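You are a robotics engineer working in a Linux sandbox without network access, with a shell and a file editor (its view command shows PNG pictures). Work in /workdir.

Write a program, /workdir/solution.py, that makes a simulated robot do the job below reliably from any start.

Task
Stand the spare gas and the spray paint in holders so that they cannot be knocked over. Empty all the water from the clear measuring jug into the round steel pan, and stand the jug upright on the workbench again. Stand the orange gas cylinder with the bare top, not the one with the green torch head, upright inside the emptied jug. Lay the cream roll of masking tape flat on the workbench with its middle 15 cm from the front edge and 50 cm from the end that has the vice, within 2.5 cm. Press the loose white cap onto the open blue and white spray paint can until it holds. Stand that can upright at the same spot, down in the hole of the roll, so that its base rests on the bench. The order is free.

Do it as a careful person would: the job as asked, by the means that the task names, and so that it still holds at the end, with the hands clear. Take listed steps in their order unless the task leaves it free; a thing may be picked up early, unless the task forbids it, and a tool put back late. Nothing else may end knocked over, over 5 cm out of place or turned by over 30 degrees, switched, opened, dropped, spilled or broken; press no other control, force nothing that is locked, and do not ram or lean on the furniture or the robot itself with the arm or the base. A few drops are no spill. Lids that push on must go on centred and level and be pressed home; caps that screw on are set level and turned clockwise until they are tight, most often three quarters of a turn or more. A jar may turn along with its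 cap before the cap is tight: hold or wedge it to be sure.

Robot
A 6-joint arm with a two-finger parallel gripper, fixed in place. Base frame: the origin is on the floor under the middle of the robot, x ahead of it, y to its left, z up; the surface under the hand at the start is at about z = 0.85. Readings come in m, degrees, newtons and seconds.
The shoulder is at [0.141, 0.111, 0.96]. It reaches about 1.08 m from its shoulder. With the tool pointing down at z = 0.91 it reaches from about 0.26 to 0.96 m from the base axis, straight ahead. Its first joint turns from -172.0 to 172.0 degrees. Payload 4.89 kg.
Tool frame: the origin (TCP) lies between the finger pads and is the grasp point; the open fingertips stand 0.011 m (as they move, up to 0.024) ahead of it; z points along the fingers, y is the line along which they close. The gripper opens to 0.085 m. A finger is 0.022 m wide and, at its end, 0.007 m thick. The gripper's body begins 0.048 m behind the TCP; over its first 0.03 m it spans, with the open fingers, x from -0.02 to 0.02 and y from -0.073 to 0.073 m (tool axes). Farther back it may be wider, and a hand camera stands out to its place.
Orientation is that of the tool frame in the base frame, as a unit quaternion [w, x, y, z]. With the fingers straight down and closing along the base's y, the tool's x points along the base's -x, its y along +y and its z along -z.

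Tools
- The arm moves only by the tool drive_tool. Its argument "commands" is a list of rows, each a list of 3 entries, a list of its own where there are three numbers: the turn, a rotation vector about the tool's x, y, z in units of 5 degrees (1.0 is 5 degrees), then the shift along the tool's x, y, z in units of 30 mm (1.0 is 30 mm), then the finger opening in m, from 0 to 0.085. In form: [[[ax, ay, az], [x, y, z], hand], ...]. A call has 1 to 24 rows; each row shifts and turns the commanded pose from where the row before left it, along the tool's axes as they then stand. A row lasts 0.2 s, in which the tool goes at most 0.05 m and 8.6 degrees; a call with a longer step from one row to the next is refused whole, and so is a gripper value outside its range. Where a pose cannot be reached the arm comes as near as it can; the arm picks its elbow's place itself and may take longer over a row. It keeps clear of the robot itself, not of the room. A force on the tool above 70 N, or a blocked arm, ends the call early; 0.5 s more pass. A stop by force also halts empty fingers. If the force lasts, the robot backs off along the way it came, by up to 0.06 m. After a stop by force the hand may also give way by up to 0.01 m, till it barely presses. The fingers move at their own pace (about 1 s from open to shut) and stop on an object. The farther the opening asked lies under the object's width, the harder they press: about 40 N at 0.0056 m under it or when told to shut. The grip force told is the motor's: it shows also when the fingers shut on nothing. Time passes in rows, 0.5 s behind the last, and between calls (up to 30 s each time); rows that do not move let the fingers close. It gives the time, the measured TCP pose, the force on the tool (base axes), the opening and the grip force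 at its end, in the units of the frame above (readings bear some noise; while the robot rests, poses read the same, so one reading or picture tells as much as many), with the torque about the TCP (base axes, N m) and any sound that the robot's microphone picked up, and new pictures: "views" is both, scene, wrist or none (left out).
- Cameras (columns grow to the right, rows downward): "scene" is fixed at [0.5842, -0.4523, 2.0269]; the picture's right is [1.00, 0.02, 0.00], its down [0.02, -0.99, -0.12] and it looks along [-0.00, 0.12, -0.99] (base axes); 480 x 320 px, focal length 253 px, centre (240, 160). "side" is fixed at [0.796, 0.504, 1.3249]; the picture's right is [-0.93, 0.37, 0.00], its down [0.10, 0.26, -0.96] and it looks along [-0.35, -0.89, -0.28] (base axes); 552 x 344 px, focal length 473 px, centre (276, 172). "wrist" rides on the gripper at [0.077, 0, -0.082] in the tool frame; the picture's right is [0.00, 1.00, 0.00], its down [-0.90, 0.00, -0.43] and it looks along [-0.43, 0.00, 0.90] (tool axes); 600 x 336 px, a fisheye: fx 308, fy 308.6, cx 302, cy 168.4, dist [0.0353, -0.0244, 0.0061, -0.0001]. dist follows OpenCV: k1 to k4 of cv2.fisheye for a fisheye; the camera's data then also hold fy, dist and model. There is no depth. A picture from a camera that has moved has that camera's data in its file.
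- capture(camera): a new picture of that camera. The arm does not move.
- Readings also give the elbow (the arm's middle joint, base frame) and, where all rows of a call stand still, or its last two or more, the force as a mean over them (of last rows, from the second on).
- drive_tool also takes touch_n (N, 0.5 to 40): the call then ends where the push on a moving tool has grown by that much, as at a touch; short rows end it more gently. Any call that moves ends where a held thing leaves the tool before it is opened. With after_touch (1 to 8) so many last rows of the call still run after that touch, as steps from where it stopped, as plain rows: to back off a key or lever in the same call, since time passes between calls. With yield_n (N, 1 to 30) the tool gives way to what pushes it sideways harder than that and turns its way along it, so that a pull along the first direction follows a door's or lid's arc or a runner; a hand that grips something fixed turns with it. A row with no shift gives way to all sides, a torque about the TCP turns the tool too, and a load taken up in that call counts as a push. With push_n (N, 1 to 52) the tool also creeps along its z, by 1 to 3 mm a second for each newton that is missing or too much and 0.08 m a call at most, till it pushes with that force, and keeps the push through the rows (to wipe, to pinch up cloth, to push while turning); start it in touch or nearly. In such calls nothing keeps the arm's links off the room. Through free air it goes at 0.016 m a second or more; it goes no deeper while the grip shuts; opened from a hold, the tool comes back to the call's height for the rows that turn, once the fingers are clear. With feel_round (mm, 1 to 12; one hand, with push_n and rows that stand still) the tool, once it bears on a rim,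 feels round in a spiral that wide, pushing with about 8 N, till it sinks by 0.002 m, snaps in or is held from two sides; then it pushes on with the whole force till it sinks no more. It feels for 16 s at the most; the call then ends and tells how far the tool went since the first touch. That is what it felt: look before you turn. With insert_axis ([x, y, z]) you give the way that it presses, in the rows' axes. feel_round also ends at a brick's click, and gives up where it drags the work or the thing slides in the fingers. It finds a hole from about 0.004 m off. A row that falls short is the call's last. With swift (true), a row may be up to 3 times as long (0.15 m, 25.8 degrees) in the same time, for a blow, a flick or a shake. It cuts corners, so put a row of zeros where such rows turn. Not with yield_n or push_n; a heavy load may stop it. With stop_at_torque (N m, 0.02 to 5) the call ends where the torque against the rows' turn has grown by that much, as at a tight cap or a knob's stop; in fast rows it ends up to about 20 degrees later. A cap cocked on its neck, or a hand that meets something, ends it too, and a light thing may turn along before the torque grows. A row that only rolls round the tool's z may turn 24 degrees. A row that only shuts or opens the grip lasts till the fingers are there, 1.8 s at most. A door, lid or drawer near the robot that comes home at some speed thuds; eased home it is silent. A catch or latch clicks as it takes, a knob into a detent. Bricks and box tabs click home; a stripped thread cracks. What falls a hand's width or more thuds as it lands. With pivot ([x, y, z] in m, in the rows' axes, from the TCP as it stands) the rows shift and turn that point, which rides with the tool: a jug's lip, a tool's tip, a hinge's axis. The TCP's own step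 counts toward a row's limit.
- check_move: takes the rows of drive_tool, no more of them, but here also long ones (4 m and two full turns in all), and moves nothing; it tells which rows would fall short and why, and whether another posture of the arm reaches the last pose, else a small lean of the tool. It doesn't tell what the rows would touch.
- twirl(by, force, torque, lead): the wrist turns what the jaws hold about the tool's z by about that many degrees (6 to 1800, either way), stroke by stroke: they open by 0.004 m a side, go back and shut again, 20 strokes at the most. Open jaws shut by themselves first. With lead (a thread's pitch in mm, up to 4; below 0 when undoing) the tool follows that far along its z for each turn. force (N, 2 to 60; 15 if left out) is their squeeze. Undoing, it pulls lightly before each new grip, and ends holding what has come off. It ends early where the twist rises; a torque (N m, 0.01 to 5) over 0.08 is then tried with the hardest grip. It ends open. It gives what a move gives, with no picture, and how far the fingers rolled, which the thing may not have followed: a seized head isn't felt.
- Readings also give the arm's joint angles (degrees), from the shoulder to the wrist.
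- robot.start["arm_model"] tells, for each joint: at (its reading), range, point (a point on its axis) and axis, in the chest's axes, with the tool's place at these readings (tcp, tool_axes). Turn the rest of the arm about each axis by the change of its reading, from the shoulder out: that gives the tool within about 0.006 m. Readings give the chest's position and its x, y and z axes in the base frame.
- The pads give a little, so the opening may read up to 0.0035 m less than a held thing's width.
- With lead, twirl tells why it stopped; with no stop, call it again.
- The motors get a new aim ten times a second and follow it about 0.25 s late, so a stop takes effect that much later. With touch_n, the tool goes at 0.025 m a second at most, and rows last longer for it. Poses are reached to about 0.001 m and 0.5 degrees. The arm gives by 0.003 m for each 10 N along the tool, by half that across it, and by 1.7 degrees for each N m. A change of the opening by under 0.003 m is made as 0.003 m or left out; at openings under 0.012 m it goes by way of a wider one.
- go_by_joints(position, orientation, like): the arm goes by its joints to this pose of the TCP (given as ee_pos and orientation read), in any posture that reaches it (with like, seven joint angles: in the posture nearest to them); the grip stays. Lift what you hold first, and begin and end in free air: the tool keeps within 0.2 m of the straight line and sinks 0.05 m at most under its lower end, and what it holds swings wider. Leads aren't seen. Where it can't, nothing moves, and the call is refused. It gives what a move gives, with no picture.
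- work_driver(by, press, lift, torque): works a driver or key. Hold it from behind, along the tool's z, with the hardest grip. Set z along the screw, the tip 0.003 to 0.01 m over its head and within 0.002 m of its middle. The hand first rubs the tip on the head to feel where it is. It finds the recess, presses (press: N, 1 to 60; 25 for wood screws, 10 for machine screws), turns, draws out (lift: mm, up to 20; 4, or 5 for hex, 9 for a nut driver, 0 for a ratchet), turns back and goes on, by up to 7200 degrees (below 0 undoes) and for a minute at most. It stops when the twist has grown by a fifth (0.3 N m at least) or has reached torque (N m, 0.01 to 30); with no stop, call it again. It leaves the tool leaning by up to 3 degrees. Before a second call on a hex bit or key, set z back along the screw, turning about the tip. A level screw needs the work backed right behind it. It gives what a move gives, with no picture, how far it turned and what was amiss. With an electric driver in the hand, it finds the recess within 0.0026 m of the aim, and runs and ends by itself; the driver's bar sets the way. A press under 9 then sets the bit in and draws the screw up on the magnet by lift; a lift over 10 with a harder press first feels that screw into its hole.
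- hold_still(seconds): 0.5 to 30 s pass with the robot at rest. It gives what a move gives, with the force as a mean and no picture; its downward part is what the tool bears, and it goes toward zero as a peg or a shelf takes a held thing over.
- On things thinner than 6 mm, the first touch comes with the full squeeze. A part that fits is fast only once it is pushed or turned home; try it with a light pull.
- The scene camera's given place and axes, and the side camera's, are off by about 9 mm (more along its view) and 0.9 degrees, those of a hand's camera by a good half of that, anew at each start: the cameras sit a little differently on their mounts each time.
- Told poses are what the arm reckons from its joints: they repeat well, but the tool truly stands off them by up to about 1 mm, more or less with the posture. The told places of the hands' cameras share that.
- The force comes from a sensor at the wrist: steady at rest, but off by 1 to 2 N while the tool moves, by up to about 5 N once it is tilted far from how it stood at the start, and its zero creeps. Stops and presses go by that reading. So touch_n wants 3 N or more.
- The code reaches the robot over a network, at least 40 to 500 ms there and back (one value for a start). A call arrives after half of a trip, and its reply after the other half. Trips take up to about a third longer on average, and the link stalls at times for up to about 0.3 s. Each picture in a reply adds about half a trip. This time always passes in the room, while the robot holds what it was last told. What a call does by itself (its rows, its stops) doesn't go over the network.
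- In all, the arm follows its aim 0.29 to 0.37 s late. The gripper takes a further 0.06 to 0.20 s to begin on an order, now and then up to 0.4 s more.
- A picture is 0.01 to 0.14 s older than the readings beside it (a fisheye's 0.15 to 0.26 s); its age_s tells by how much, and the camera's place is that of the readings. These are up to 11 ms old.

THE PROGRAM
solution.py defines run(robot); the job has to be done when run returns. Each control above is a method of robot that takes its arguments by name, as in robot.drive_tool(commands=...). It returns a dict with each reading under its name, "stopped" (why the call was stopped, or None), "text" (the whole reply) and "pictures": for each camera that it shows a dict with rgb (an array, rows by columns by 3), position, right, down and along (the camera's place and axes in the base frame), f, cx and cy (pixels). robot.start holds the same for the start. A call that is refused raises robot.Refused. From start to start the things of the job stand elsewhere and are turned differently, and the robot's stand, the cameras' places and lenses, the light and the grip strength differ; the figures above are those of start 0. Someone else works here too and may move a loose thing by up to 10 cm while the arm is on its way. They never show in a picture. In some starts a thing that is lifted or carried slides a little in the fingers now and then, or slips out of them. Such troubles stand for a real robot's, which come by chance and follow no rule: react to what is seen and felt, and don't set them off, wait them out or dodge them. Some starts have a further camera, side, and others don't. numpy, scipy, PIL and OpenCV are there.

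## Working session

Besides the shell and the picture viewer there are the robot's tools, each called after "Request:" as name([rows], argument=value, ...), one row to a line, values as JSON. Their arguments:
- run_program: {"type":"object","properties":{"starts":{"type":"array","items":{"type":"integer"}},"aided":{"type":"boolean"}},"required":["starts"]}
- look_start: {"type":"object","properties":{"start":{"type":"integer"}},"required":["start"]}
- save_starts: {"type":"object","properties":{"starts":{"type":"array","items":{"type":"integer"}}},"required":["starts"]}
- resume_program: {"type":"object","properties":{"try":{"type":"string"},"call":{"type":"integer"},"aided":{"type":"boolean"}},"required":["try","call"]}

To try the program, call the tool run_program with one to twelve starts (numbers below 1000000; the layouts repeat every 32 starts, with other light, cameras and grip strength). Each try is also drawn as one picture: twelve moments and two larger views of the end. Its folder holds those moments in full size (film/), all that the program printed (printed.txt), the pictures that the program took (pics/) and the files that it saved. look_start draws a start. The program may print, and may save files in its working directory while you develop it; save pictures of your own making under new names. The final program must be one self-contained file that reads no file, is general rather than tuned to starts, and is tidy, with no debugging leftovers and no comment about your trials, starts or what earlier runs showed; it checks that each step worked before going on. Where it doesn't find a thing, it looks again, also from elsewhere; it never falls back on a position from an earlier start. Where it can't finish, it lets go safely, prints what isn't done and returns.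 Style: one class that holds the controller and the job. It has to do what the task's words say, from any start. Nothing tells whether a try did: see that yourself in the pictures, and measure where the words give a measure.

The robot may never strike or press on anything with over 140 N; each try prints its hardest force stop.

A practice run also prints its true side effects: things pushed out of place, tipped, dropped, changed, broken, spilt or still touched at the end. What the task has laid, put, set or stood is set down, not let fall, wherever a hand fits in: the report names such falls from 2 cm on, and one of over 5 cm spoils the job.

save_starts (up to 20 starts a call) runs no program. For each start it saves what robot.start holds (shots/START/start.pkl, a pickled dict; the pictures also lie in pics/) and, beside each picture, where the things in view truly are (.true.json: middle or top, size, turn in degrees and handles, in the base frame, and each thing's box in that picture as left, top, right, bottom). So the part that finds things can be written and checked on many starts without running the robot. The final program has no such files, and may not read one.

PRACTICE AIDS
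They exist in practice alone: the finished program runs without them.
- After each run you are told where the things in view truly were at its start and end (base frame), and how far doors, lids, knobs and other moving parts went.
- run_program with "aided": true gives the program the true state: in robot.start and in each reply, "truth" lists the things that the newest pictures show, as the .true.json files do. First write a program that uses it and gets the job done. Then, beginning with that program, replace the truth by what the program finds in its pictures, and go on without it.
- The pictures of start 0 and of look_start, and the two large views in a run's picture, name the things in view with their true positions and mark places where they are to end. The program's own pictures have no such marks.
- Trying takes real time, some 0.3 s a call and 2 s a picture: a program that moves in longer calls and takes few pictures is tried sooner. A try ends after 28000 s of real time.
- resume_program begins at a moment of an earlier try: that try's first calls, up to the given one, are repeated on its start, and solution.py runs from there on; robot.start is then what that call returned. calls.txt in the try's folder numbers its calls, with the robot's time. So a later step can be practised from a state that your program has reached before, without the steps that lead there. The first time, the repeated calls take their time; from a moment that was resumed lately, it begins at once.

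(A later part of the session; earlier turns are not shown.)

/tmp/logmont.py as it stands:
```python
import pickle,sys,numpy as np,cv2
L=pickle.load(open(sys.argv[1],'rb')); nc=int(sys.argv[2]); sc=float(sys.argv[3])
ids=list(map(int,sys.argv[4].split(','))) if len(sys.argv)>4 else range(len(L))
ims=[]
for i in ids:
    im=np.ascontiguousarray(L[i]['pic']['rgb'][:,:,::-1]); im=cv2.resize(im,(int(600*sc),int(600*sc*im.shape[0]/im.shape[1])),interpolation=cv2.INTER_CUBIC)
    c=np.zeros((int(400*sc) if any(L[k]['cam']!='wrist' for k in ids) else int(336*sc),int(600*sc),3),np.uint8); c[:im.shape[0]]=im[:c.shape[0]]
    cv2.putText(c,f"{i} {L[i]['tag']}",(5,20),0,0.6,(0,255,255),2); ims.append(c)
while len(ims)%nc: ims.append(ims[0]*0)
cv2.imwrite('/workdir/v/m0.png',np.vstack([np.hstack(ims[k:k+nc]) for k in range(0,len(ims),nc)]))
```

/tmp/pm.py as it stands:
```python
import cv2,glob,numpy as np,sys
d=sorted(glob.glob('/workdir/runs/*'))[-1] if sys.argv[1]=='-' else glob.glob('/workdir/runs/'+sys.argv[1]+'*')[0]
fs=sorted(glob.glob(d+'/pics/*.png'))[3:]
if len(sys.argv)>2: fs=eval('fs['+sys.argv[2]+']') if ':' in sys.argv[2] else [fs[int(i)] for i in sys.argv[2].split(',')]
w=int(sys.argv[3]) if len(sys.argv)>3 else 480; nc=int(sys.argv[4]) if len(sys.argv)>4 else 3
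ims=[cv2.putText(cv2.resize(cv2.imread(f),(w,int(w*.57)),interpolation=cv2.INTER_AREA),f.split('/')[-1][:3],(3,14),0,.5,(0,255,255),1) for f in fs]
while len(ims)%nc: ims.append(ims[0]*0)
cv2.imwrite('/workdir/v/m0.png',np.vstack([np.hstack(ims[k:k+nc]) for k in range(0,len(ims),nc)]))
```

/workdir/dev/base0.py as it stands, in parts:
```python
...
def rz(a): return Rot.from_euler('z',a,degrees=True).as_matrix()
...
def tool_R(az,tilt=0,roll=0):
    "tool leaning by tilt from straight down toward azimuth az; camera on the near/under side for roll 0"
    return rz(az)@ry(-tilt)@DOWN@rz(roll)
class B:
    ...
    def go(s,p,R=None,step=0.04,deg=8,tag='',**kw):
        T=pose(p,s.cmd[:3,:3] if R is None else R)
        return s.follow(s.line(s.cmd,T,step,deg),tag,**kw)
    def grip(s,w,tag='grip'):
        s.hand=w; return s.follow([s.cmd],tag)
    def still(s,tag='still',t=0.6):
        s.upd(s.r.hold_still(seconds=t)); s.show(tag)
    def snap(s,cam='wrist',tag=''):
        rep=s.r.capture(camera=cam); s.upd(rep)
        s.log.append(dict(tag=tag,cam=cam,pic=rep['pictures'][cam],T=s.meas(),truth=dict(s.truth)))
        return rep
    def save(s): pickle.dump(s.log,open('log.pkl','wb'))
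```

Request:
run_program(starts=[0], aided=true)

```text
start 0: the program ran to its end; ended at 116 s after 54 calls; force stops 0; side effects: none; picture: runs/006_start0/film.png
truly, at the start (base frame, m): measuring jug middle [0.594, -0.206, 0.922], turned -104.0 degrees; quench pan middle [0.593, -0.641, 0.9], turned -25.0 degrees; workbench top top [0.813, -0.318, 0.85], turned -135.0 degrees; gas cylinder middle [0.763, -0.076, 0.988], turned 127.0 degrees; masking tape middle [0.273, -0.554, 0.862], turned 50.0 degrees; spray can middle [0.45, -0.496, 0.939], turned -27.0 degrees
truly, at the end (base frame, m): measuring jug middle [0.62, -0.216, 0.922], turned -106.0 degrees; quench pan middle [0.593, -0.641, 0.9], turned -25.0 degrees; workbench top top [0.813, -0.318, 0.85], turned -135.0 degrees; gas cylinder middle [0.763, -0.076, 0.988], turned 127.0 degrees; masking tape middle [0.273, -0.554, 0.862], turned 50.0 degrees; spray can middle [0.45, -0.496, 0.939], turned -27.0 degrees; lid middle [0.212, -0.453, 0.876], turned -135.0 degrees
] op 0.0095 39.7 q [-61.3, 38.0, 0.0, 77.4, 218.0, 87.0, -104.8]
[]
{'name': 'measuring jug', 'centre': [0.596, -0.713, 1.21], 'size': [0.173, 0.12, 0.145], 'yaw': 73.0, 'tilt': 115, 'foot_top_z': [1.101, 1.32], 'handles': [[0.608, -0.674, 1.28]]}
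back t 93.5 p [0.4508, -0.7612, 1.159] err mm [ 0.3 -0.6  1. ] deg [-0.33  0.47  0.16] F [-3.0, 0.3, -2.5] M [-0.14, -0.24, 0.23] op 0.0095 40.0 q [-77.7, 29.9, 0.0, 72.8, 149.2, 69.4, -19.2]
still t 95.2 p [0.4507, -0.7608, 1.1594] err mm [ 0.2 -0.2  1.4] deg [-0.05  0.34  0.06] F [-3.1, 0.4, -3.0] M [-0.2, -0.25, 0.24] op 0.0095 40.2 q [-77.7, 29.8, 0.0, 72.8, 148.9, 69.2, -19.0]
 t 98.9 p [0.5744, -0.2828, 1.1593] err mm [-0.5 -0.1  1.3] deg [ 0.12  0.31 -0.03] F [-2.9, 0.5, -4.6] M [-0.22, -0.47, 0.05] op 0.0095 40.3 q [-54.4, -7.4, 0.0, 117.1, 151.6, 60.4, -28.8]
still t 100.5 p [0.5744, -0.2832, 1.1595] err mm [-0.5 -0.5  1.5] deg [ 0.12  0.31 -0.03] F [-3.0, 0.4, -4.3] M [-0.22, -0.46, 0.04] op 0.0095 40.0 q [-54.4, -7.4, 0.0, 117.0, 151.6, 60.3, -28.8]
 t 102.7 p [0.5736, -0.2821, 0.9602] err mm [-1.3  0.6  2.2] deg [ 0.1   0.16 -0.04] F [-3.1, 0.7, -3.8] M [-0.23, -0.41, 0.02] op 0.0095 39.7 q [-54.4, 12.8, 0.0, 133.2, 187.9, 60.3, -28.8]
still t 104.3 p [0.5736, -0.282, 0.9602] err mm [-1.3  0.7  2.2] deg [ 0.12  0.31 -0.03] F [-3.2, 0.4, -4.0] M [-0.21, -0.43, 0.04] op 0.0095 40.1 q [-54.4, 12.7, 0.0, 133.2, 187.8, 60.4, -28.8]
STOP down stopped in row 7: the force on the tool changed by as much as was asked; the commanded pose now lies on the row's line, as far along as the tool got
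down t 106.7 p [0.574, -0.2828, 0.9472] err mm [0. 0. 0.] deg [0. 0. 0.] F [-3.4, 0.6, -4.4] M [-0.25, -0.5, 0.02] op 0.0095 39.6 q [-54.5, 14.8, 0.0, 133.6, 190.2, 60.3, -28.6]
still t 108.2 p [0.574, -0.2829, 0.9475] err mm [ 0.  -0.1  0.3] deg [ 0.05 -0.01 -0.1 ] F [-3.4, 0.7, -4.5] M [-0.25, -0.52, 0.01] op 0.0095 39.4 q [-54.5, 14.8, 0.0, 133.6, 190.2, 60.2, -28.6]
grip t 110.2 p [0.574, -0.2829, 0.9475] err mm [ 0.  -0.1  0.3] deg [ 0.05 -0.01 -0.1 ] F [-3.2, 1.0, -2.8] M [-0.17, -0.56, -0.02] op 0.0336 0.0 q [-54.5, 14.8, 0.0, 133.6, 190.2, 60.2, -28.6]
 t 112.5 p [0.5176, -0.268, 0.9381] err mm [0.9 0.1 0.1] deg [-0.01 -0.1   0.01] F [-3.1, 0.8, -2.5] M [-0.11, -0.51, 0.02] op 0.0336 0.1 q [-60.8, 9.6, 0.0, 142.7, 191.2, 56.1, -34.3]
 t 115.9 p [0.4749, -0.2817, 1.188] err mm [0. 1. 0.] deg [ 0.15 -0.02 -0.06] F [-2.9, 0.7, -2.7] M [-0.12, -0.5, -0.01] op 0.0336 0.0 q [-68.8, -22.6, 0.0, 121.9, 133.4, 51.4, -42.3]
```

```bash
cd /workdir; grep -E "^(still|STOP|\{|\[')" runs/006_start0/printed.txt | sed 's/err mm.*F/F/; s/ q .*//' | cut -c1-200; python3 /tmp/pm.py -
```

```text
still t 10.7 p [0.5747, -0.283, 0.9388] F [-5.3, -0.8, -2.8] M [-0.09, -0.7, 0.12] op 0.0344 0.0
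still t 15.0 p [0.5748, -0.2824, 0.9386] F [-3.7, 2.1, -3.0] M [-0.12, -0.68, 0.12] op 0.0101 40.0
still t 19.2 p [0.5751, -0.2828, 0.9685] F [-3.1, 0.6, -9.2] M [-0.63, -0.22, 0.03] op 0.0104 40.1
{'name': 'measuring jug', 'centre': [0.62, -0.215, 0.937], 'size': [0.173, 0.12, 0.145], 'yaw': -106.0, 'tilt': 11, 'foot_top_z': [0.848, 1.027], 'handles': [[0.599, -0.29, 0.959]]}
still t 24.9 p [0.5753, -0.2828, 1.1594] F [-3.4, 0.5, -9.6] M [-0.61, -0.27, 0.05] op 0.0104 39.6
{'name': 'measuring jug', 'centre': [0.621, -0.215, 1.129], 'size': [0.173, 0.12, 0.145], 'yaw': -106.0, 'tilt': 11, 'foot_top_z': [1.039, 1.218], 'handles': [[0.599, -0.29, 1.15]]}
still t 34.8 p [0.451, -0.7608, 1.1586] F [-3.0, -0.1, -8.1] M [-0.31, 0.16, 0.25] op 0.0104 39.3
still t 40.1 p [0.446, -0.7647, 1.1348] F [-2.9, -0.4, -7.7] M [-0.15, 0.05, 0.35] op 0.0104 39.6
still t 45.2 p [0.468, -0.767, 1.1278] F [-3.0, 0.1, -7.7] M [-0.2, -0.04, 0.36] op 0.0101 39.5
still t 50.4 p [0.4897, -0.7659, 1.1444] F [-3.2, -0.5, -7.0] M [-0.27, -0.16, 0.42] op 0.0101 39.3
{'name': 'measuring jug', 'centre': [0.524, -0.766, 1.065], 'size': [0.173, 0.12, 0.145], 'yaw': -133.0, 'tilt': 63, 'foot_top_z': [0.952, 1.177], 'handles': [[0.503, -0.788, 1.139]]}
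still t 55.9 p [0.5082, -0.763, 1.161] F [-3.2, -0.2, -5.4] M [-0.21, -0.22, 0.42] op 0.0101 40.0
still t 61.4 p [0.5278, -0.7542, 1.1877] F [-3.7, -0.3, -5.7] M [-0.39, -0.34, 0.47] op 0.0095 39.5
{'name': 'measuring jug', 'centre': [0.552, -0.765, 1.105], 'size': [0.173, 0.12, 0.145], 'yaw': -124.0, 'tilt': 76, 'foot_top_z': [1.002, 1.208], 'handles': [[0.545, -0.775, 1.185]]}
still t 67.0 p [0.5467, -0.7411, 1.212] F [-3.7, -0.1, -5.8] M [-0.45, -0.37, 0.47] op 0.0095 39.9
still t 71.6 p [0.5623, -0.7272, 1.2316] F [-4.3, -0.6, -5.6] M [-0.41, -0.36, 0.57] op 0.0095 39.7
still t 76.2 p [0.5691, -0.7089, 1.2493] F [-4.2, -0.4, -6.5] M [-0.5, -0.4, 0.55] op 0.0095 40.0
still t 80.9 p [0.577, -0.6859, 1.2647] F [-4.5, -0.8, -6.8] M [-0.52, -0.38, 0.6] op 0.0095 39.8
still t 86.0 p [0.5876, -0.6573, 1.2767] F [-4.7, -0.9, -7.7] M [-0.6, -0.37, 0.63] op 0.0095 39.7
{'name': 'measuring jug', 'centre': [0.596, -0.713, 1.21], 'size': [0.173, 0.12, 0.145], 'yaw': 73.0, 'tilt': 115, 'foot_top_z': [1.101, 1.32], 'handles': [[0.608, -0.674, 1.28]]}
still t 95.2 p [0.4507, -0.7608, 1.1594] F [-3.1, 0.4, -3.0] M [-0.2, -0.25, 0.24] op 0.0095 40.2
still t 100.5 p [0.5744, -0.2832, 1.1595] F [-3.0, 0.4, -4.3] M [-0.22, -0.46, 0.04] op 0.0095 40.0
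still t 104.3 p [0.5736, -0.282, 0.9602] F [-3.2, 0.4, -4.0] M [-0.21, -0.43, 0.04] op 0.0095 40.1
STOP down stopped in row 7: the force on the tool changed by as much as was asked; the commanded pose now lies on the row's line, as far along as the tool got
still t 108.2 p [0.574, -0.2829, 0.9475] F [-3.4, 0.7, -4.5] M [-0.25, -0.52, 0.01] op 0.0095 39.4
```

View /workdir/v/m0.png

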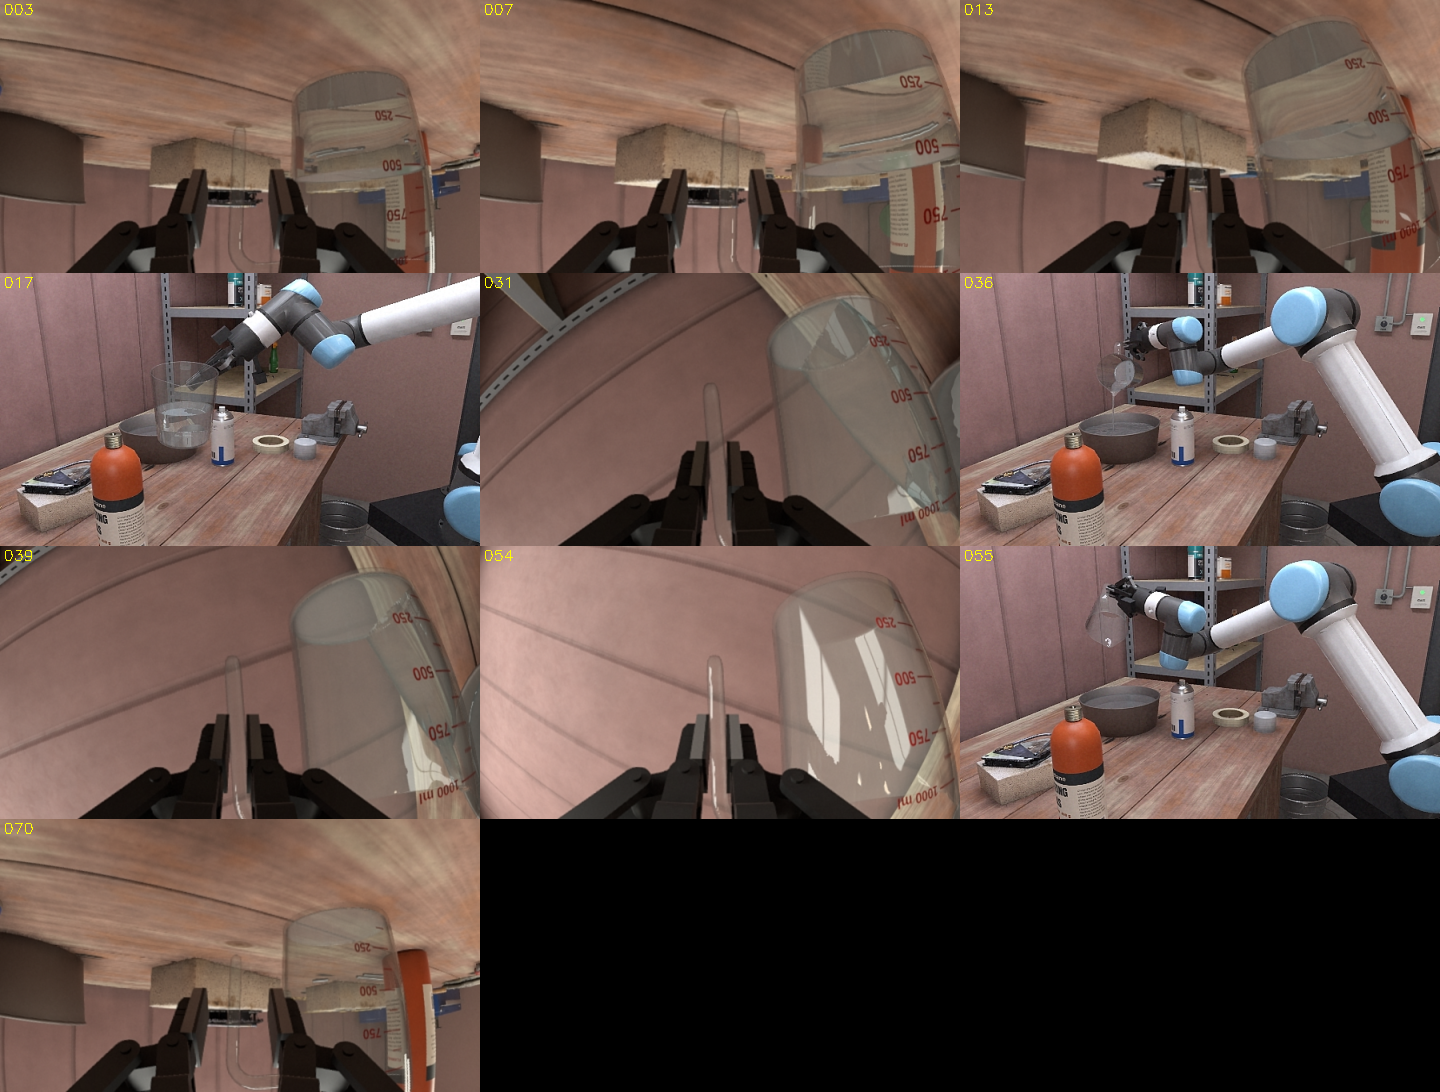

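```bash
cd /workdir/dev; cat > e3.py <<'E'
def run(robot):
    b=B(robot)
    def jug():
        b.snap('side'); t=b.truth['measuring jug']; h=t['yaw']; u=rz(h)[:,0]
        ax=np.array(t['centre'])-0.016*u; ax[2]=0.85
        return ax,h,u
    def rep(tag):
        b.snap('side'); t=b.truth['measuring jug']; print('##',tag,t['centre'],t['yaw'],t['tilt'],t['handles'],b.last['opening'],b.last['force'])
    def trial(name,R,g,back,w):
        b.hand=w
        b.go(g+back+[0,0,0.15],R); b.go(g+back)
        b.go(g,step=0.005,touch_n=6); rep(name+' in')
        b.grip(0.0); rep(name+' shut')
        b.go(g+[0,0,0.05],step=0.008); b.still(t=1); rep(name+' lifted'); b.snap('wrist',name); b.still(t=8); rep(name+' later')
        b.go(g+[0,0,0.03]); b.go(g,step=0.003,touch_n=10); b.grip(w); b.go(g+back,step=0.01); b.go(g+back+[0,0,0.15])
    ax,h,u=jug(); f=rz(h+90)[:,0]
    trial('S60',tool_R(h+90,60),ax+0.095*u+[0,0,0.10]-0.008*f,-0.06*f,0.024)
    ax,h,u=jug(); R=tool_R(h+180,45)
    trial('B45corner',R,ax+0.088*u+[0,0,0.125],-0.06*R[:,2],0.045)
    ax,h,u=jug(); R=tool_R(h+180,25)
    trial('B25corner',R,ax+0.092*u+[0,0,0.122],-0.06*R[:,2],0.045)
    ax,h,u=jug(); R=tool_R(h+180,0)
    trial('B0bar',R,ax+0.09*u+[0,0,0.115],-0.06*R[:,2],0.045)
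    ax,h,u=jug(); R=tool_R(h+180,0); n=rz(h-90)[:,0]
    trial('rim',R,ax+0.0575*n+[0,0,0.13],-0.06*R[:,2],0.03)
    b.save()
E
cat base0.py e3.py > ../solution.py
```

```text
(no output)
```

Request:
run_program(starts=[0], aided=true)

```text
start 0: the program ran to its end; ended at 195 s after 90 calls; force stops 0; side effects: none; picture: runs/007_start0/film.png
truly, at the start (base frame, m): measuring jug middle [0.594, -0.206, 0.922], turned -104.0 degrees; quench pan middle [0.593, -0.641, 0.9], turned -25.0 degrees; workbench top top [0.813, -0.318, 0.85], turned -135.0 degrees; gas cylinder middle [0.763, -0.076, 0.988], turned 127.0 degrees; masking tape middle [0.273, -0.554, 0.862], turned 50.0 degrees; spray can middle [0.45, -0.496, 0.939], turned -27.0 degrees
truly, at the end (base frame, m): measuring jug middle [0.562, -0.282, 0.922], turned -117.0 degrees; quench pan middle [0.593, -0.641, 0.9], turned -25.0 degrees; workbench top top [0.813, -0.318, 0.85], turned -135.0 degrees; gas cylinder middle [0.763, -0.076, 0.988], turned 127.0 degrees; masking tape middle [0.273, -0.554, 0.862], turned 50.0 degrees; spray can middle [0.45, -0.496, 0.939], turned -27.0 degrees; brazed steel bracket middle [0.831, -0.377, 0.94], turned -135.0 degrees; welding magnet middle [0.851, -0.373, 0.925], turned -135.0 degrees; fire brick middle [0.82, -0.378, 0.882], turned -156.0 degrees
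, 0.8] M [-0.01, 0.05, -0.02] op 0.0305 0.0 q [-42.8, 3.8, 0.0, 101.5, 105.5, 89.8, -105.7]
 t 164.6 p [0.5237, -0.2462, 0.9794] err mm [-0.3 -0.6 -0.6] deg [-0.08 -0.32 -0.07] F [0.1, 0.5, 0.3] M [-0.06, 0.02, -0.02] op 0.0305 0.0 q [-42.8, 6.6, 0.0, 107.7, 114.5, 89.8, -105.8]
## rim in [0.568, -0.286, 0.922] -117.0 0 [[0.531, -0.357, 0.93]] 0.0305 [0.1, 0.5, 0.3]
grip t 167.3 p [0.5251, -0.2468, 0.9813] err mm [ 1.1 -1.2  1.3] deg [-0.93 -1.78 -0.07] F [2.7, -1.2, 2.5] M [-0.48, -0.76, -0.04] op 0.0053 37.8 q [-43.0, 5.9, 0.0, 108.7, 116.5, 89.4, -105.9]
## rim shut [0.567, -0.285, 0.923] -118.0 1 [[0.53, -0.356, 0.931]] 0.0053 [2.7, -1.2, 2.5]
 t 170.6 p [0.5236, -0.2457, 1.0286] err mm [-0.4 -0.1 -1.4] deg [ 0.12 -0.2  -0.07] F [0.2, -0.1, -6.7] M [0.19, 0.34, -0.03] op 0.0053 38.0 q [-42.8, 4.2, 0.0, 102.6, 106.8, 89.8, -105.8]
still t 172.7 p [0.5236, -0.2457, 1.0285] err mm [-0.4 -0.1 -1.5] deg [ 0.12 -0.2  -0.07] F [-0.3, 0.2, -6.9] M [0.13, 0.27, -0.03] op 0.0053 38.5 q [-42.8, 4.2, 0.0, 102.6, 106.9, 89.8, -105.8]
## rim lifted [0.563, -0.282, 0.968] -117.0 4 [[0.527, -0.354, 0.975]] 0.0053 [-0.3, 0.2, -6.9]
still t 183.2 p [0.5236, -0.2457, 1.0285] err mm [-0.4 -0.1 -1.5] deg [ 0.12 -0.2  -0.07] F [0.0, 0.3, -7.0] M [0.11, 0.31, -0.02] op 0.0053 38.6 q [-42.8, 4.2, 0.0, 102.6, 106.9, 89.8, -105.8]
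## rim later [0.563, -0.282, 0.968] -117.0 4 [[0.527, -0.354, 0.975]] 0.0053 [0.0, 0.3, -7.0]
 t 185.4 p [0.5236, -0.2458, 1.0093] err mm [-0.4 -0.2 -0.7] deg [ 0.12 -0.2  -0.07] F [0.7, -0.1, -6.0] M [0.15, 0.38, -0.02] op 0.0053 38.3 q [-42.8, 5.1, 0.0, 104.6, 109.8, 89.8, -105.8]
STOP  stopped in row 11: the force on the tool changed by as much as was asked; the commanded pose now lies on the row's line, as far along as the tool got
 t 188.9 p [0.524, -0.2462, 0.9842] err mm [0. 0. 0.] deg [0. 0. 0.] F [0.7, 0.1, -3.6] M [-0.05, 0.01, -0.01] op 0.0053 38.3 q [-43.0, 6.0, 0.0, 107.8, 114.7, 89.5, -106.0]
grip t 190.7 p [0.524, -0.2461, 0.9845] err mm [0.  0.1 0.3] deg [ 0.11  0.47 -0.  ] F [0.2, 0.5, 0.5] M [-0.07, 0.06, -0.03] op 0.03 0.1 q [-42.8, 6.3, 0.0, 107.4, 114.2, 89.9, -105.8]
 t 193.1 p [0.5238, -0.2453, 1.0395] err mm [-0.2  0.3 -0.5] deg [ 0.11  0.47 -0.  ] F [0.1, 0.2, 0.1] M [-0.01, 0.03, -0.03] op 0.03 0.1 q [-42.7, 3.6, 0.0, 101.7, 105.9, 89.9, -105.7]
 t 195.1 p [0.5265, -0.2458, 1.1902] err mm [ 2.5 -0.2  0.2] deg [0.19 0.79 0.1 ] F [-0.2, -0.1, 0.0] M [0.03, -0.01, -0.02] op 0.03 0.0 q [-42.5, 2.7, 0.0, 80.4, 83.3, 89.9, -105.5]
```

```bash
cd /workdir; grep -E "^(##|STOP)" runs/007_start0/printed.txt | cut -c1-200
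```

```text
## S60 in [0.596, -0.206, 0.923] -103.0 0 [[0.578, -0.284, 0.93]] 0.0232 [-5.7, -1.3, -4.2]
## S60 shut [0.596, -0.205, 0.923] -103.0 0 [[0.578, -0.284, 0.93]] 0.0101 [-4.0, 1.3, -2.6]
## S60 lifted [0.595, -0.206, 0.969] -103.0 3 [[0.577, -0.284, 0.98]] 0.0101 [-3.7, 0.3, -10.7]
## S60 later [0.595, -0.206, 0.969] -103.0 3 [[0.577, -0.284, 0.98]] 0.0101 [-3.2, 0.4, -10.7]
## B45corner in [0.595, -0.206, 0.922] -103.0 0 [[0.578, -0.284, 0.93]] 0.0451 [0.9, -0.6, -2.7]
## B45corner shut [0.595, -0.206, 0.922] -103.0 0 [[0.577, -0.284, 0.93]] 0.0216 [1.1, -0.2, -2.5]
## B45corner lifted [0.586, -0.249, 0.945] -103.0 34 [[0.571, -0.31, 0.996]] 0.0216 [0.6, -0.4, -10.2]
## B45corner later [0.586, -0.249, 0.945] -103.0 34 [[0.571, -0.31, 0.996]] 0.0216 [0.6, -0.2, -10.3]
STOP  stopped in row 3: the force on the tool changed by as much as was asked; the commanded pose now lies on the row's line, as far along as the tool got
## B25corner in [0.569, -0.282, 0.922] -117.0 0 [[0.533, -0.353, 0.93]] 0.0451 [-0.6, -0.1, -1.2]
## B25corner shut [0.569, -0.282, 0.922] -117.0 0 [[0.533, -0.353, 0.93]] 0.0216 [0.0, -0.3, -1.1]
## B25corner lifted [0.559, -0.303, 0.942] -117.0 24 [[0.526, -0.366, 0.981]] 0.0216 [0.2, -0.2, -8.1]
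## B25corner later [0.559, -0.303, 0.942] -117.0 24 [[0.526, -0.366, 0.981]] 0.0216 [0.7, 0.2, -7.8]
## B0bar in [0.568, -0.285, 0.922] -117.0 0 [[0.531, -0.356, 0.93]] 0.0451 [0.1, 0.2, 0.4]
## B0bar shut [0.568, -0.285, 0.922] -117.0 0 [[0.531, -0.356, 0.93]] 0.0221 [0.2, 0.2, 0.4]
## B0bar lifted [0.562, -0.297, 0.941] -117.0 23 [[0.529, -0.36, 0.98]] 0.0221 [-0.1, 0.6, -4.0]
## B0bar later [0.562, -0.297, 0.941] -117.0 23 [[0.529, -0.36, 0.98]] 0.0221 [0.1, 0.6, -3.4]
## rim in [0.568, -0.286, 0.922] -117.0 0 [[0.531, -0.357, 0.93]] 0.0305 [0.1, 0.5, 0.3]
## rim shut [0.567, -0.285, 0.923] -118.0 1 [[0.53, -0.356, 0.931]] 0.0053 [2.7, -1.2, 2.5]
## rim lifted [0.563, -0.282, 0.968] -117.0 4 [[0.527, -0.354, 0.975]] 0.0053 [-0.3, 0.2, -6.9]
## rim later [0.563, -0.282, 0.968] -117.0 4 [[0.527, -0.354, 0.975]] 0.0053 [0.0, 0.3, -7.0]
STOP  stopped in row 11: the force on the tool changed by as much as was asked; the commanded pose now lies on the row's line, as far along as the tool got
```

```bash
cd /workdir/dev; cat > e4.py <<'E'
def run(robot):
    b=B(robot)
    def extra(tag): print('##',tag,b.last['ee_pos'],b.last['force'],b.last['wrist_torque'],b.last['opening'],b.last['finger_force'],b.last['stopped'],[l for l in b.last['text'].split('\n')[7:] if l[:5] not in ('chest','elbow','joint','truth')])
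    def tr(*ns):
        b.snap('side'); print('##',[(n,b.truth[n]['centre'],b.truth[n]['tilt']) for n in ns if n in b.truth])
    R=tool_R(-45); goal=np.array([0.354,-0.424])
    # tape
    b.hand=0.04; d=rz(45)[:2,0]*0.047; p=np.array([0.273,-0.554])+d
    b.go([*p,1.2],R); b.go([*p,0.93]); b.go([*p,0.877],step=0.005,touch_n=6); extra('tape at'); b.grip(0); extra('tape shut')
    b.go([*p,0.92],step=0.01); b.still(); extra('tape up'); b.snap('wrist','tape held'); p=goal+d
    b.go([*p,0.92],step=0.02); b.go([*p,0.87],step=0.004,touch_n=4); extra('tape down'); b.grip(0.04); b.go([*p,1.15]); tr('masking tape')
    # can
    b.hand=0.085; p=np.array([0.45,-0.496]); b.go([*p,1.15]); b.go([*p,1.06]); b.go([*p,0.989],step=0.005,touch_n=5); extra('can at'); b.grip(0); extra('can shut'); b.snap('wrist','can held')
    b.go([*p,1.04],step=0.01); b.still(); extra('can up'); b.go([*goal,1.04],step=0.02); b.snap('wrist','can over'); b.go([*goal,0.98],step=0.004,touch_n=4); extra('can down'); b.grip(0.085); b.go([*goal,1.07],step=0.02); b.snap('wrist','can set'); tr('spray can','masking tape')
    can=np.array(b.truth['spray can']['centre'][:2])
    # cap
    p=np.array([0.212,-0.453]); b.go([*p,1.07]); b.go([*p,0.95]); b.snap('wrist','cap'); b.go([*p,0.885],step=0.005,touch_n=5); extra('cap at'); b.grip(0); extra('cap shut'); b.snap('wrist','cap held')
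    b.go([*p,1.08],step=0.02); b.still(); extra('cap up'); b.go([*can,1.08],step=0.02); b.still(); b.snap('wrist','cap over'); extra('cap over')
    b.go([*can,1.0],step=0.003,touch_n=4); extra('cap touch'); b.snap('wrist','cap touch'); tr('spray can','lid')
    for k in range(6):
        z=b.cmd[2,3]; b.go([*can,z-0.003],step=0.001); b.still(); extra('cap press')
        if b.last['force'][2]>35: break
    b.snap('wrist','cap pressed'); tr('spray can','lid')
    z=b.cmd[2,3]; b.go([*can,z+0.02],step=0.002); b.still(); extra('pull'); tr('spray can','lid')
    b.go([*can,z-0.005],step=0.002,touch_n=6); b.grip(0.085); b.go([*can,1.2]); tr('spray can','lid')
    # gas
    g=np.array([0.763,-0.076,1.056]); R=tool_R(-20,62); b.go([0.5,-0.2,1.3]); b.go(g-0.1*R[:,2]+[0,0,0.1],R); b.go(g-0.08*R[:,2]); b.snap('wrist','gas pre'); b.go(g,step=0.005,touch_n=5); b.still(); extra('gas at'); b.grip(0); extra('gas shut')
    b.go(g+[0,0,0.17],step=0.015); b.still(); extra('gas up'); tr('gas cylinder'); b.snap('wrist','gas held'); b.go([0.598,-0.19,g[2]+0.17],step=0.02); b.snap('wrist','gas over')
    b.go([0.598,-0.19,g[2]-0.01],step=0.004,touch_n=8); b.still(); extra('gas down'); tr('gas cylinder','measuring jug'); b.grip(0.085); b.go(b.cmd[:3,3]-0.1*R[:,2],step=0.01); tr('gas cylinder','measuring jug')
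    b.save()
E
cat base0.py e4.py > ../solution.py
```

```text
(no output)
```

Request:
run_program(starts=[0], aided=true)

```text
start 0: the program ran to its end; ended at 165 s after 81 calls; force stops 0; side effects: none; picture: runs/008_start0/film.png
truly, at the start (base frame, m): measuring jug middle [0.594, -0.206, 0.922], turned -104.0 degrees; quench pan middle [0.593, -0.641, 0.9], turned -25.0 degrees; workbench top top [0.813, -0.318, 0.85], turned -135.0 degrees; gas cylinder middle [0.763, -0.076, 0.988], turned 127.0 degrees; masking tape middle [0.273, -0.554, 0.862], turned 50.0 degrees; spray can middle [0.45, -0.496, 0.939], turned -27.0 degrees
truly, at the end (base frame, m): measuring jug middle [0.594, -0.206, 0.922], turned -104.0 degrees; quench pan middle [0.593, -0.641, 0.9], turned -25.0 degrees; workbench top top [0.813, -0.318, 0.85], turned -135.0 degrees; gas cylinder middle [0.599, -0.19, 0.992], turned 127.0 degrees; masking tape middle [0.355, -0.424, 0.862], turned 50.0 degrees; spray can middle [0.353, -0.424, 0.939], turned -27.0 degrees; lid middle [0.353, -0.424, 1.023], turned -135.0 degrees; welding magnet middle [0.851, -0.373, 0.925], turned -135.0 degrees; brazed steel bracket middle [0.831, -0.377, 0.94], turned -135.0 degrees; fire brick middle [0.82, -0.378, 0.882], turned -156.0 degrees
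truly, parts that move: vice jaw slides from 0 (shut) to 80 (open) mm: 0 at the start, 0 to 0 on the way, 0 at the end; vice screw bar turns from 0 (shut) to 200 (open) degrees: 0 at the start, 0 to 0 on the way, 0 at the end
0745, 1.0562] err mm [0.2 1.5 0.2] deg [ 0.03 -0.25 -0.24] F [-4.2, 0.7, -3.1] M [-0.18, -0.61, 0.13] op 0.0851 0.1 q [-15.6, 21.7, 0.0, 112.7, 196.5, 94.0, 2.2]
## gas at [0.7632, -0.0745, 1.0562] [-4.2, 0.7, -3.1] [-0.18, -0.61, 0.13] 0.0851 0.1 None ['finger_force: 0.1']
grip t 134.8 p [0.763, -0.0749, 1.0562] err mm [0.  1.1 0.2] deg [ 0.03 -0.25 -0.24] F [-3.8, 0.8, -3.2] M [-0.17, -0.6, 0.06] op 0.07 38.8 q [-15.6, 21.6, 0.0, 112.7, 196.5, 94.0, 2.2]
## gas shut [0.763, -0.0749, 1.0562] [-3.8, 0.8, -3.2] [-0.17, -0.6, 0.06] 0.07 38.8 None ['finger_force: 38.8']
 t 138.3 p [0.7619, -0.0752, 1.2258] err mm [-1.1  0.8 -0.2] deg [ 0.05 -0.16 -0.25] F [-3.9, 0.6, -12.1] M [-0.18, -0.65, 0.11] op 0.07 38.9 q [-15.7, 8.9, 0.0, 100.3, 171.2, 93.9, 2.1]
still t 139.9 p [0.7619, -0.0752, 1.2259] err mm [-1.1  0.8 -0.1] deg [ 0.05 -0.16 -0.25] F [-3.8, 0.6, -12.3] M [-0.17, -0.66, 0.11] op 0.07 38.8 q [-15.7, 8.9, 0.0, 100.3, 171.3, 93.9, 2.1]
## gas up [0.7619, -0.0752, 1.2259] [-3.8, 0.6, -12.3] [-0.17, -0.66, 0.11] 0.07 38.8 None ['finger_force: 38.8']
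## [('gas cylinder', [0.762, -0.076, 1.158], 0)]
 t 144.7 p [0.597, -0.1896, 1.2253] err mm [-1.   0.4 -0.7] deg [ 0.08 -0.16 -0.1 ] F [-3.9, 0.2, -12.4] M [-0.18, -0.67, 0.14] op 0.07 38.9 q [-41.2, -12.5, 0.0, 120.9, 168.8, 71.5, -10.1]
STOP  stopped in row 20: the force on the tool changed by as much as was asked; the commanded pose now lies on the row's line, as far along as the tool got
 t 156.3 p [0.5987, -0.1896, 1.0602] err mm [0. 0. 0.] deg [0. 0. 0.] F [-3.5, 0.4, -6.3] M [-0.17, -0.63, 0.12] op 0.07 38.9 q [-41.0, 3.7, 0.0, 135.8, 200.1, 71.6, -10.0]
still t 158.0 p [0.5988, -0.1896, 1.0604] err mm [0.1 0.  0.2] deg [ 0.08  0.09 -0.11] F [-3.6, 0.2, -7.3] M [-0.14, -0.61, 0.16] op 0.07 39.1 q [-41.0, 3.6, 0.0, 135.8, 199.9, 71.7, -10.0]
## gas down [0.5988, -0.1896, 1.0604] [-3.6, 0.2, -7.3] [-0.14, -0.61, 0.16] 0.07 39.1 None ['finger_force: 39.1']
## [('gas cylinder', [0.599, -0.19, 0.992], 0), ('measuring jug', [0.594, -0.206, 0.922], 0)]
grip t 160.4 p [0.5988, -0.1896, 1.0604] err mm [0.1 0.  0.2] deg [ 0.08  0.09 -0.11] F [-3.6, 0.3, -3.3] M [-0.14, -0.59, 0.14] op 0.0851 0.1 q [-41.0, 3.6, 0.0, 135.8, 199.9, 71.7, -10.0]
 t 163.7 p [0.5161, -0.1596, 1.1061] err mm [ 0.4 -0.2 -1. ] deg [0. 0. 0.] F [-3.2, 0.1, -3.7] M [-0.15, -0.62, 0.12] op 0.0851 0.1 q [-48.5, -18.7, 0.0, 144.4, 184.9, 65.2, -14.0]
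## [('gas cylinder', [0.599, -0.19, 0.992], 0), ('measuring jug', [0.594, -0.206, 0.922], 0)]
```

```bash
cd /workdir; grep -E "^(##)" runs/008_start0/printed.txt | cut -c1-250; python3 - <<'E'
import pickle
L=pickle.load(open('runs/008_start0/log.pkl','rb')); print([(i,l['tag']) for i,l in enumerate(L) if l['cam']=='wrist'])
E
```

```text
## tape at [0.3065, -0.5212, 0.8777] [-0.3, -0.3, 0.2] [0.03, -0.05, 0.0] 0.0409 0.1 None []
## tape shut [0.3065, -0.5212, 0.8778] [0.0, 0.1, 0.2] [-0.03, -0.07, -0.01] 0.0193 39.9 None ['finger_force: 39.9']
## tape up [0.3063, -0.5207, 0.9204] [-0.3, 0.0, -1.6] [0.03, -0.09, -0.03] 0.0193 40.0 None ['finger_force: 40.0']
## tape down [0.3874, -0.3917, 0.8778] [-0.3, 0.2, 0.9] [0.03, -0.04, -0.02] 0.0193 39.3 stopped in row 13: the force on the tool changed by as much as was asked; the commanded pose now lies on the row's line, as far along as the tool got ["stopped i
## [('masking tape', [0.355, -0.424, 0.862], 0)]
## can at [0.4497, -0.495, 0.9901] [-0.3, -0.5, 0.8] [0.07, -0.04, 0.0] 0.0851 0.1 None []
## can shut [0.4494, -0.4952, 0.9904] [-0.3, -0.4, 0.9] [0.03, 0.01, 0.0] 0.0661 38.7 None ['finger_force: 38.7']
## can up [0.4495, -0.4948, 1.0404] [-0.4, -0.5, -4.1] [0.07, -0.04, -0.03] 0.0661 38.5 None ['finger_force: 38.5']
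## can down [0.3539, -0.4227, 0.9904] [0.2, -0.1, -2.0] [0.06, 0.01, 0.01] 0.0661 38.8 stopped in row 16: the force on the tool changed by as much as was asked; the commanded pose now lies on the row's line, as far along as the tool got ["stopped in 
## [('spray can', [0.354, -0.424, 0.939], 0), ('masking tape', [0.355, -0.424, 0.862], 0)]
## cap at [0.2119, -0.453, 0.8851] [0.0, -0.3, 1.0] [0.04, 0.01, -0.01] 0.0851 0.0 None []
## cap shut [0.2119, -0.4529, 0.8853] [-0.1, 0.3, 3.2] [0.05, 0.01, -0.01] 0.0661 38.7 None ['finger_force: 38.7']
## cap up [0.212, -0.4527, 1.0797] [-0.3, 0.1, -0.9] [-0.01, -0.03, -0.01] 0.0661 38.9 None ['finger_force: 38.9']
## cap over [0.3536, -0.4238, 1.0798] [0.2, 0.5, 0.2] [-0.07, 0.03, -0.03] 0.0661 39.5 None ['finger_force: 39.5']
## cap touch [0.354, -0.4238, 1.0335] [0.2, 0.2, 1.3] [0.0, -0.06, 0.0] 0.0661 39.7 stopped in row 18: the force on the tool changed by as much as was asked; the commanded pose now lies on the row's line, as far along as the tool got ["stopped in row
## [('spray can', [0.354, -0.424, 0.939], 0), ('lid', [0.354, -0.424, 1.024], 0)]
## cap press [0.3541, -0.4239, 1.0333] [-0.3, 0.7, 7.3] [0.03, -0.06, 0.0] 0.0661 39.3 None ['finger_force: 39.3']
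## cap press [0.3541, -0.4238, 1.0326] [2.2, 1.9, 12.5] [0.11, -0.06, -0.03] 0.0661 39.6 None ['finger_force: 39.6']
## cap press [0.3542, -0.4238, 1.0326] [2.0, 2.5, 19.9] [0.17, -0.03, -0.02] 0.0661 39.0 None ['finger_force: 39.0']
## cap press [0.3543, -0.4239, 1.0324] [-0.6, 3.2, 25.9] [0.17, 0.01, -0.03] 0.0661 39.9 None ['finger_force: 39.9']
## cap press [0.3542, -0.4242, 1.0297] [1.3, 3.4, 25.0] [0.09, -0.12, -0.01] 0.0661 39.9 None ['finger_force: 39.9']
## cap press [0.3542, -0.4244, 1.0263] [1.9, 4.1, 25.4] [0.07, -0.08, 0.0] 0.0661 39.4 None ['finger_force: 39.4']
## [('spray can', [0.354, -0.424, 0.939], 0), ('lid', [0.354, -0.425, 1.023], 0)]
## pull [0.3535, -0.4241, 1.0347] [0.2, 0.6, -4.3] [-0.11, 0.02, -0.01] 0.0661 39.5 None ['finger_force: 39.5']
## [('spray can', [0.353, -0.424, 0.947], 0), ('lid', [0.353, -0.424, 1.031], 0)]
## [('spray can', [0.353, -0.424, 0.939], 0), ('lid', [0.353, -0.424, 1.023], 0)]
## gas at [0.7632, -0.0745, 1.0562] [-4.2, 0.7, -3.1] [-0.18, -0.61, 0.13] 0.0851 0.1 None ['finger_force: 0.1']
## gas shut [0.763, -0.0749, 1.0562] [-3.8, 0.8, -3.2] [-0.17, -0.6, 0.06] 0.07 38.8 None ['finger_force: 38.8']
## gas up [0.7619, -0.0752, 1.2259] [-3.8, 0.6, -12.3] [-0.17, -0.66, 0.11] 0.07 38.8 None ['finger_force: 38.8']
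## [('gas cylinder', [0.762, -0.076, 1.158], 0)]
## gas down [0.5988, -0.1896, 1.0604] [-3.6, 0.2, -7.3] [-0.14, -0.61, 0.16] 0.07 39.1 None ['finger_force: 39.1']
## [('gas cylinder', [0.599, -0.19, 0.992], 0), ('measuring jug', [0.594, -0.206, 0.922], 0)]
## [('gas cylinder', [0.599, -0.19, 0.992], 0), ('measuring jug', [0.594, -0.206, 0.922], 0)]
[(0, 'tape held'), (2, 'can held'), (3, 'can over'), (4, 'can set'), (6, 'cap'), (7, 'cap held'), (8, 'cap over'), (9, 'cap touch'), (11, 'cap pressed'), (15, 'gas pre'), (17, 'gas held'), (18, 'gas over')]
```

```bash
cd /workdir; python3 /tmp/logmont.py runs/008_start0/log.pkl 3 0.85 0,2,3,4,7,8,9,11,15,17,18,14
```

```text
(no output)
```

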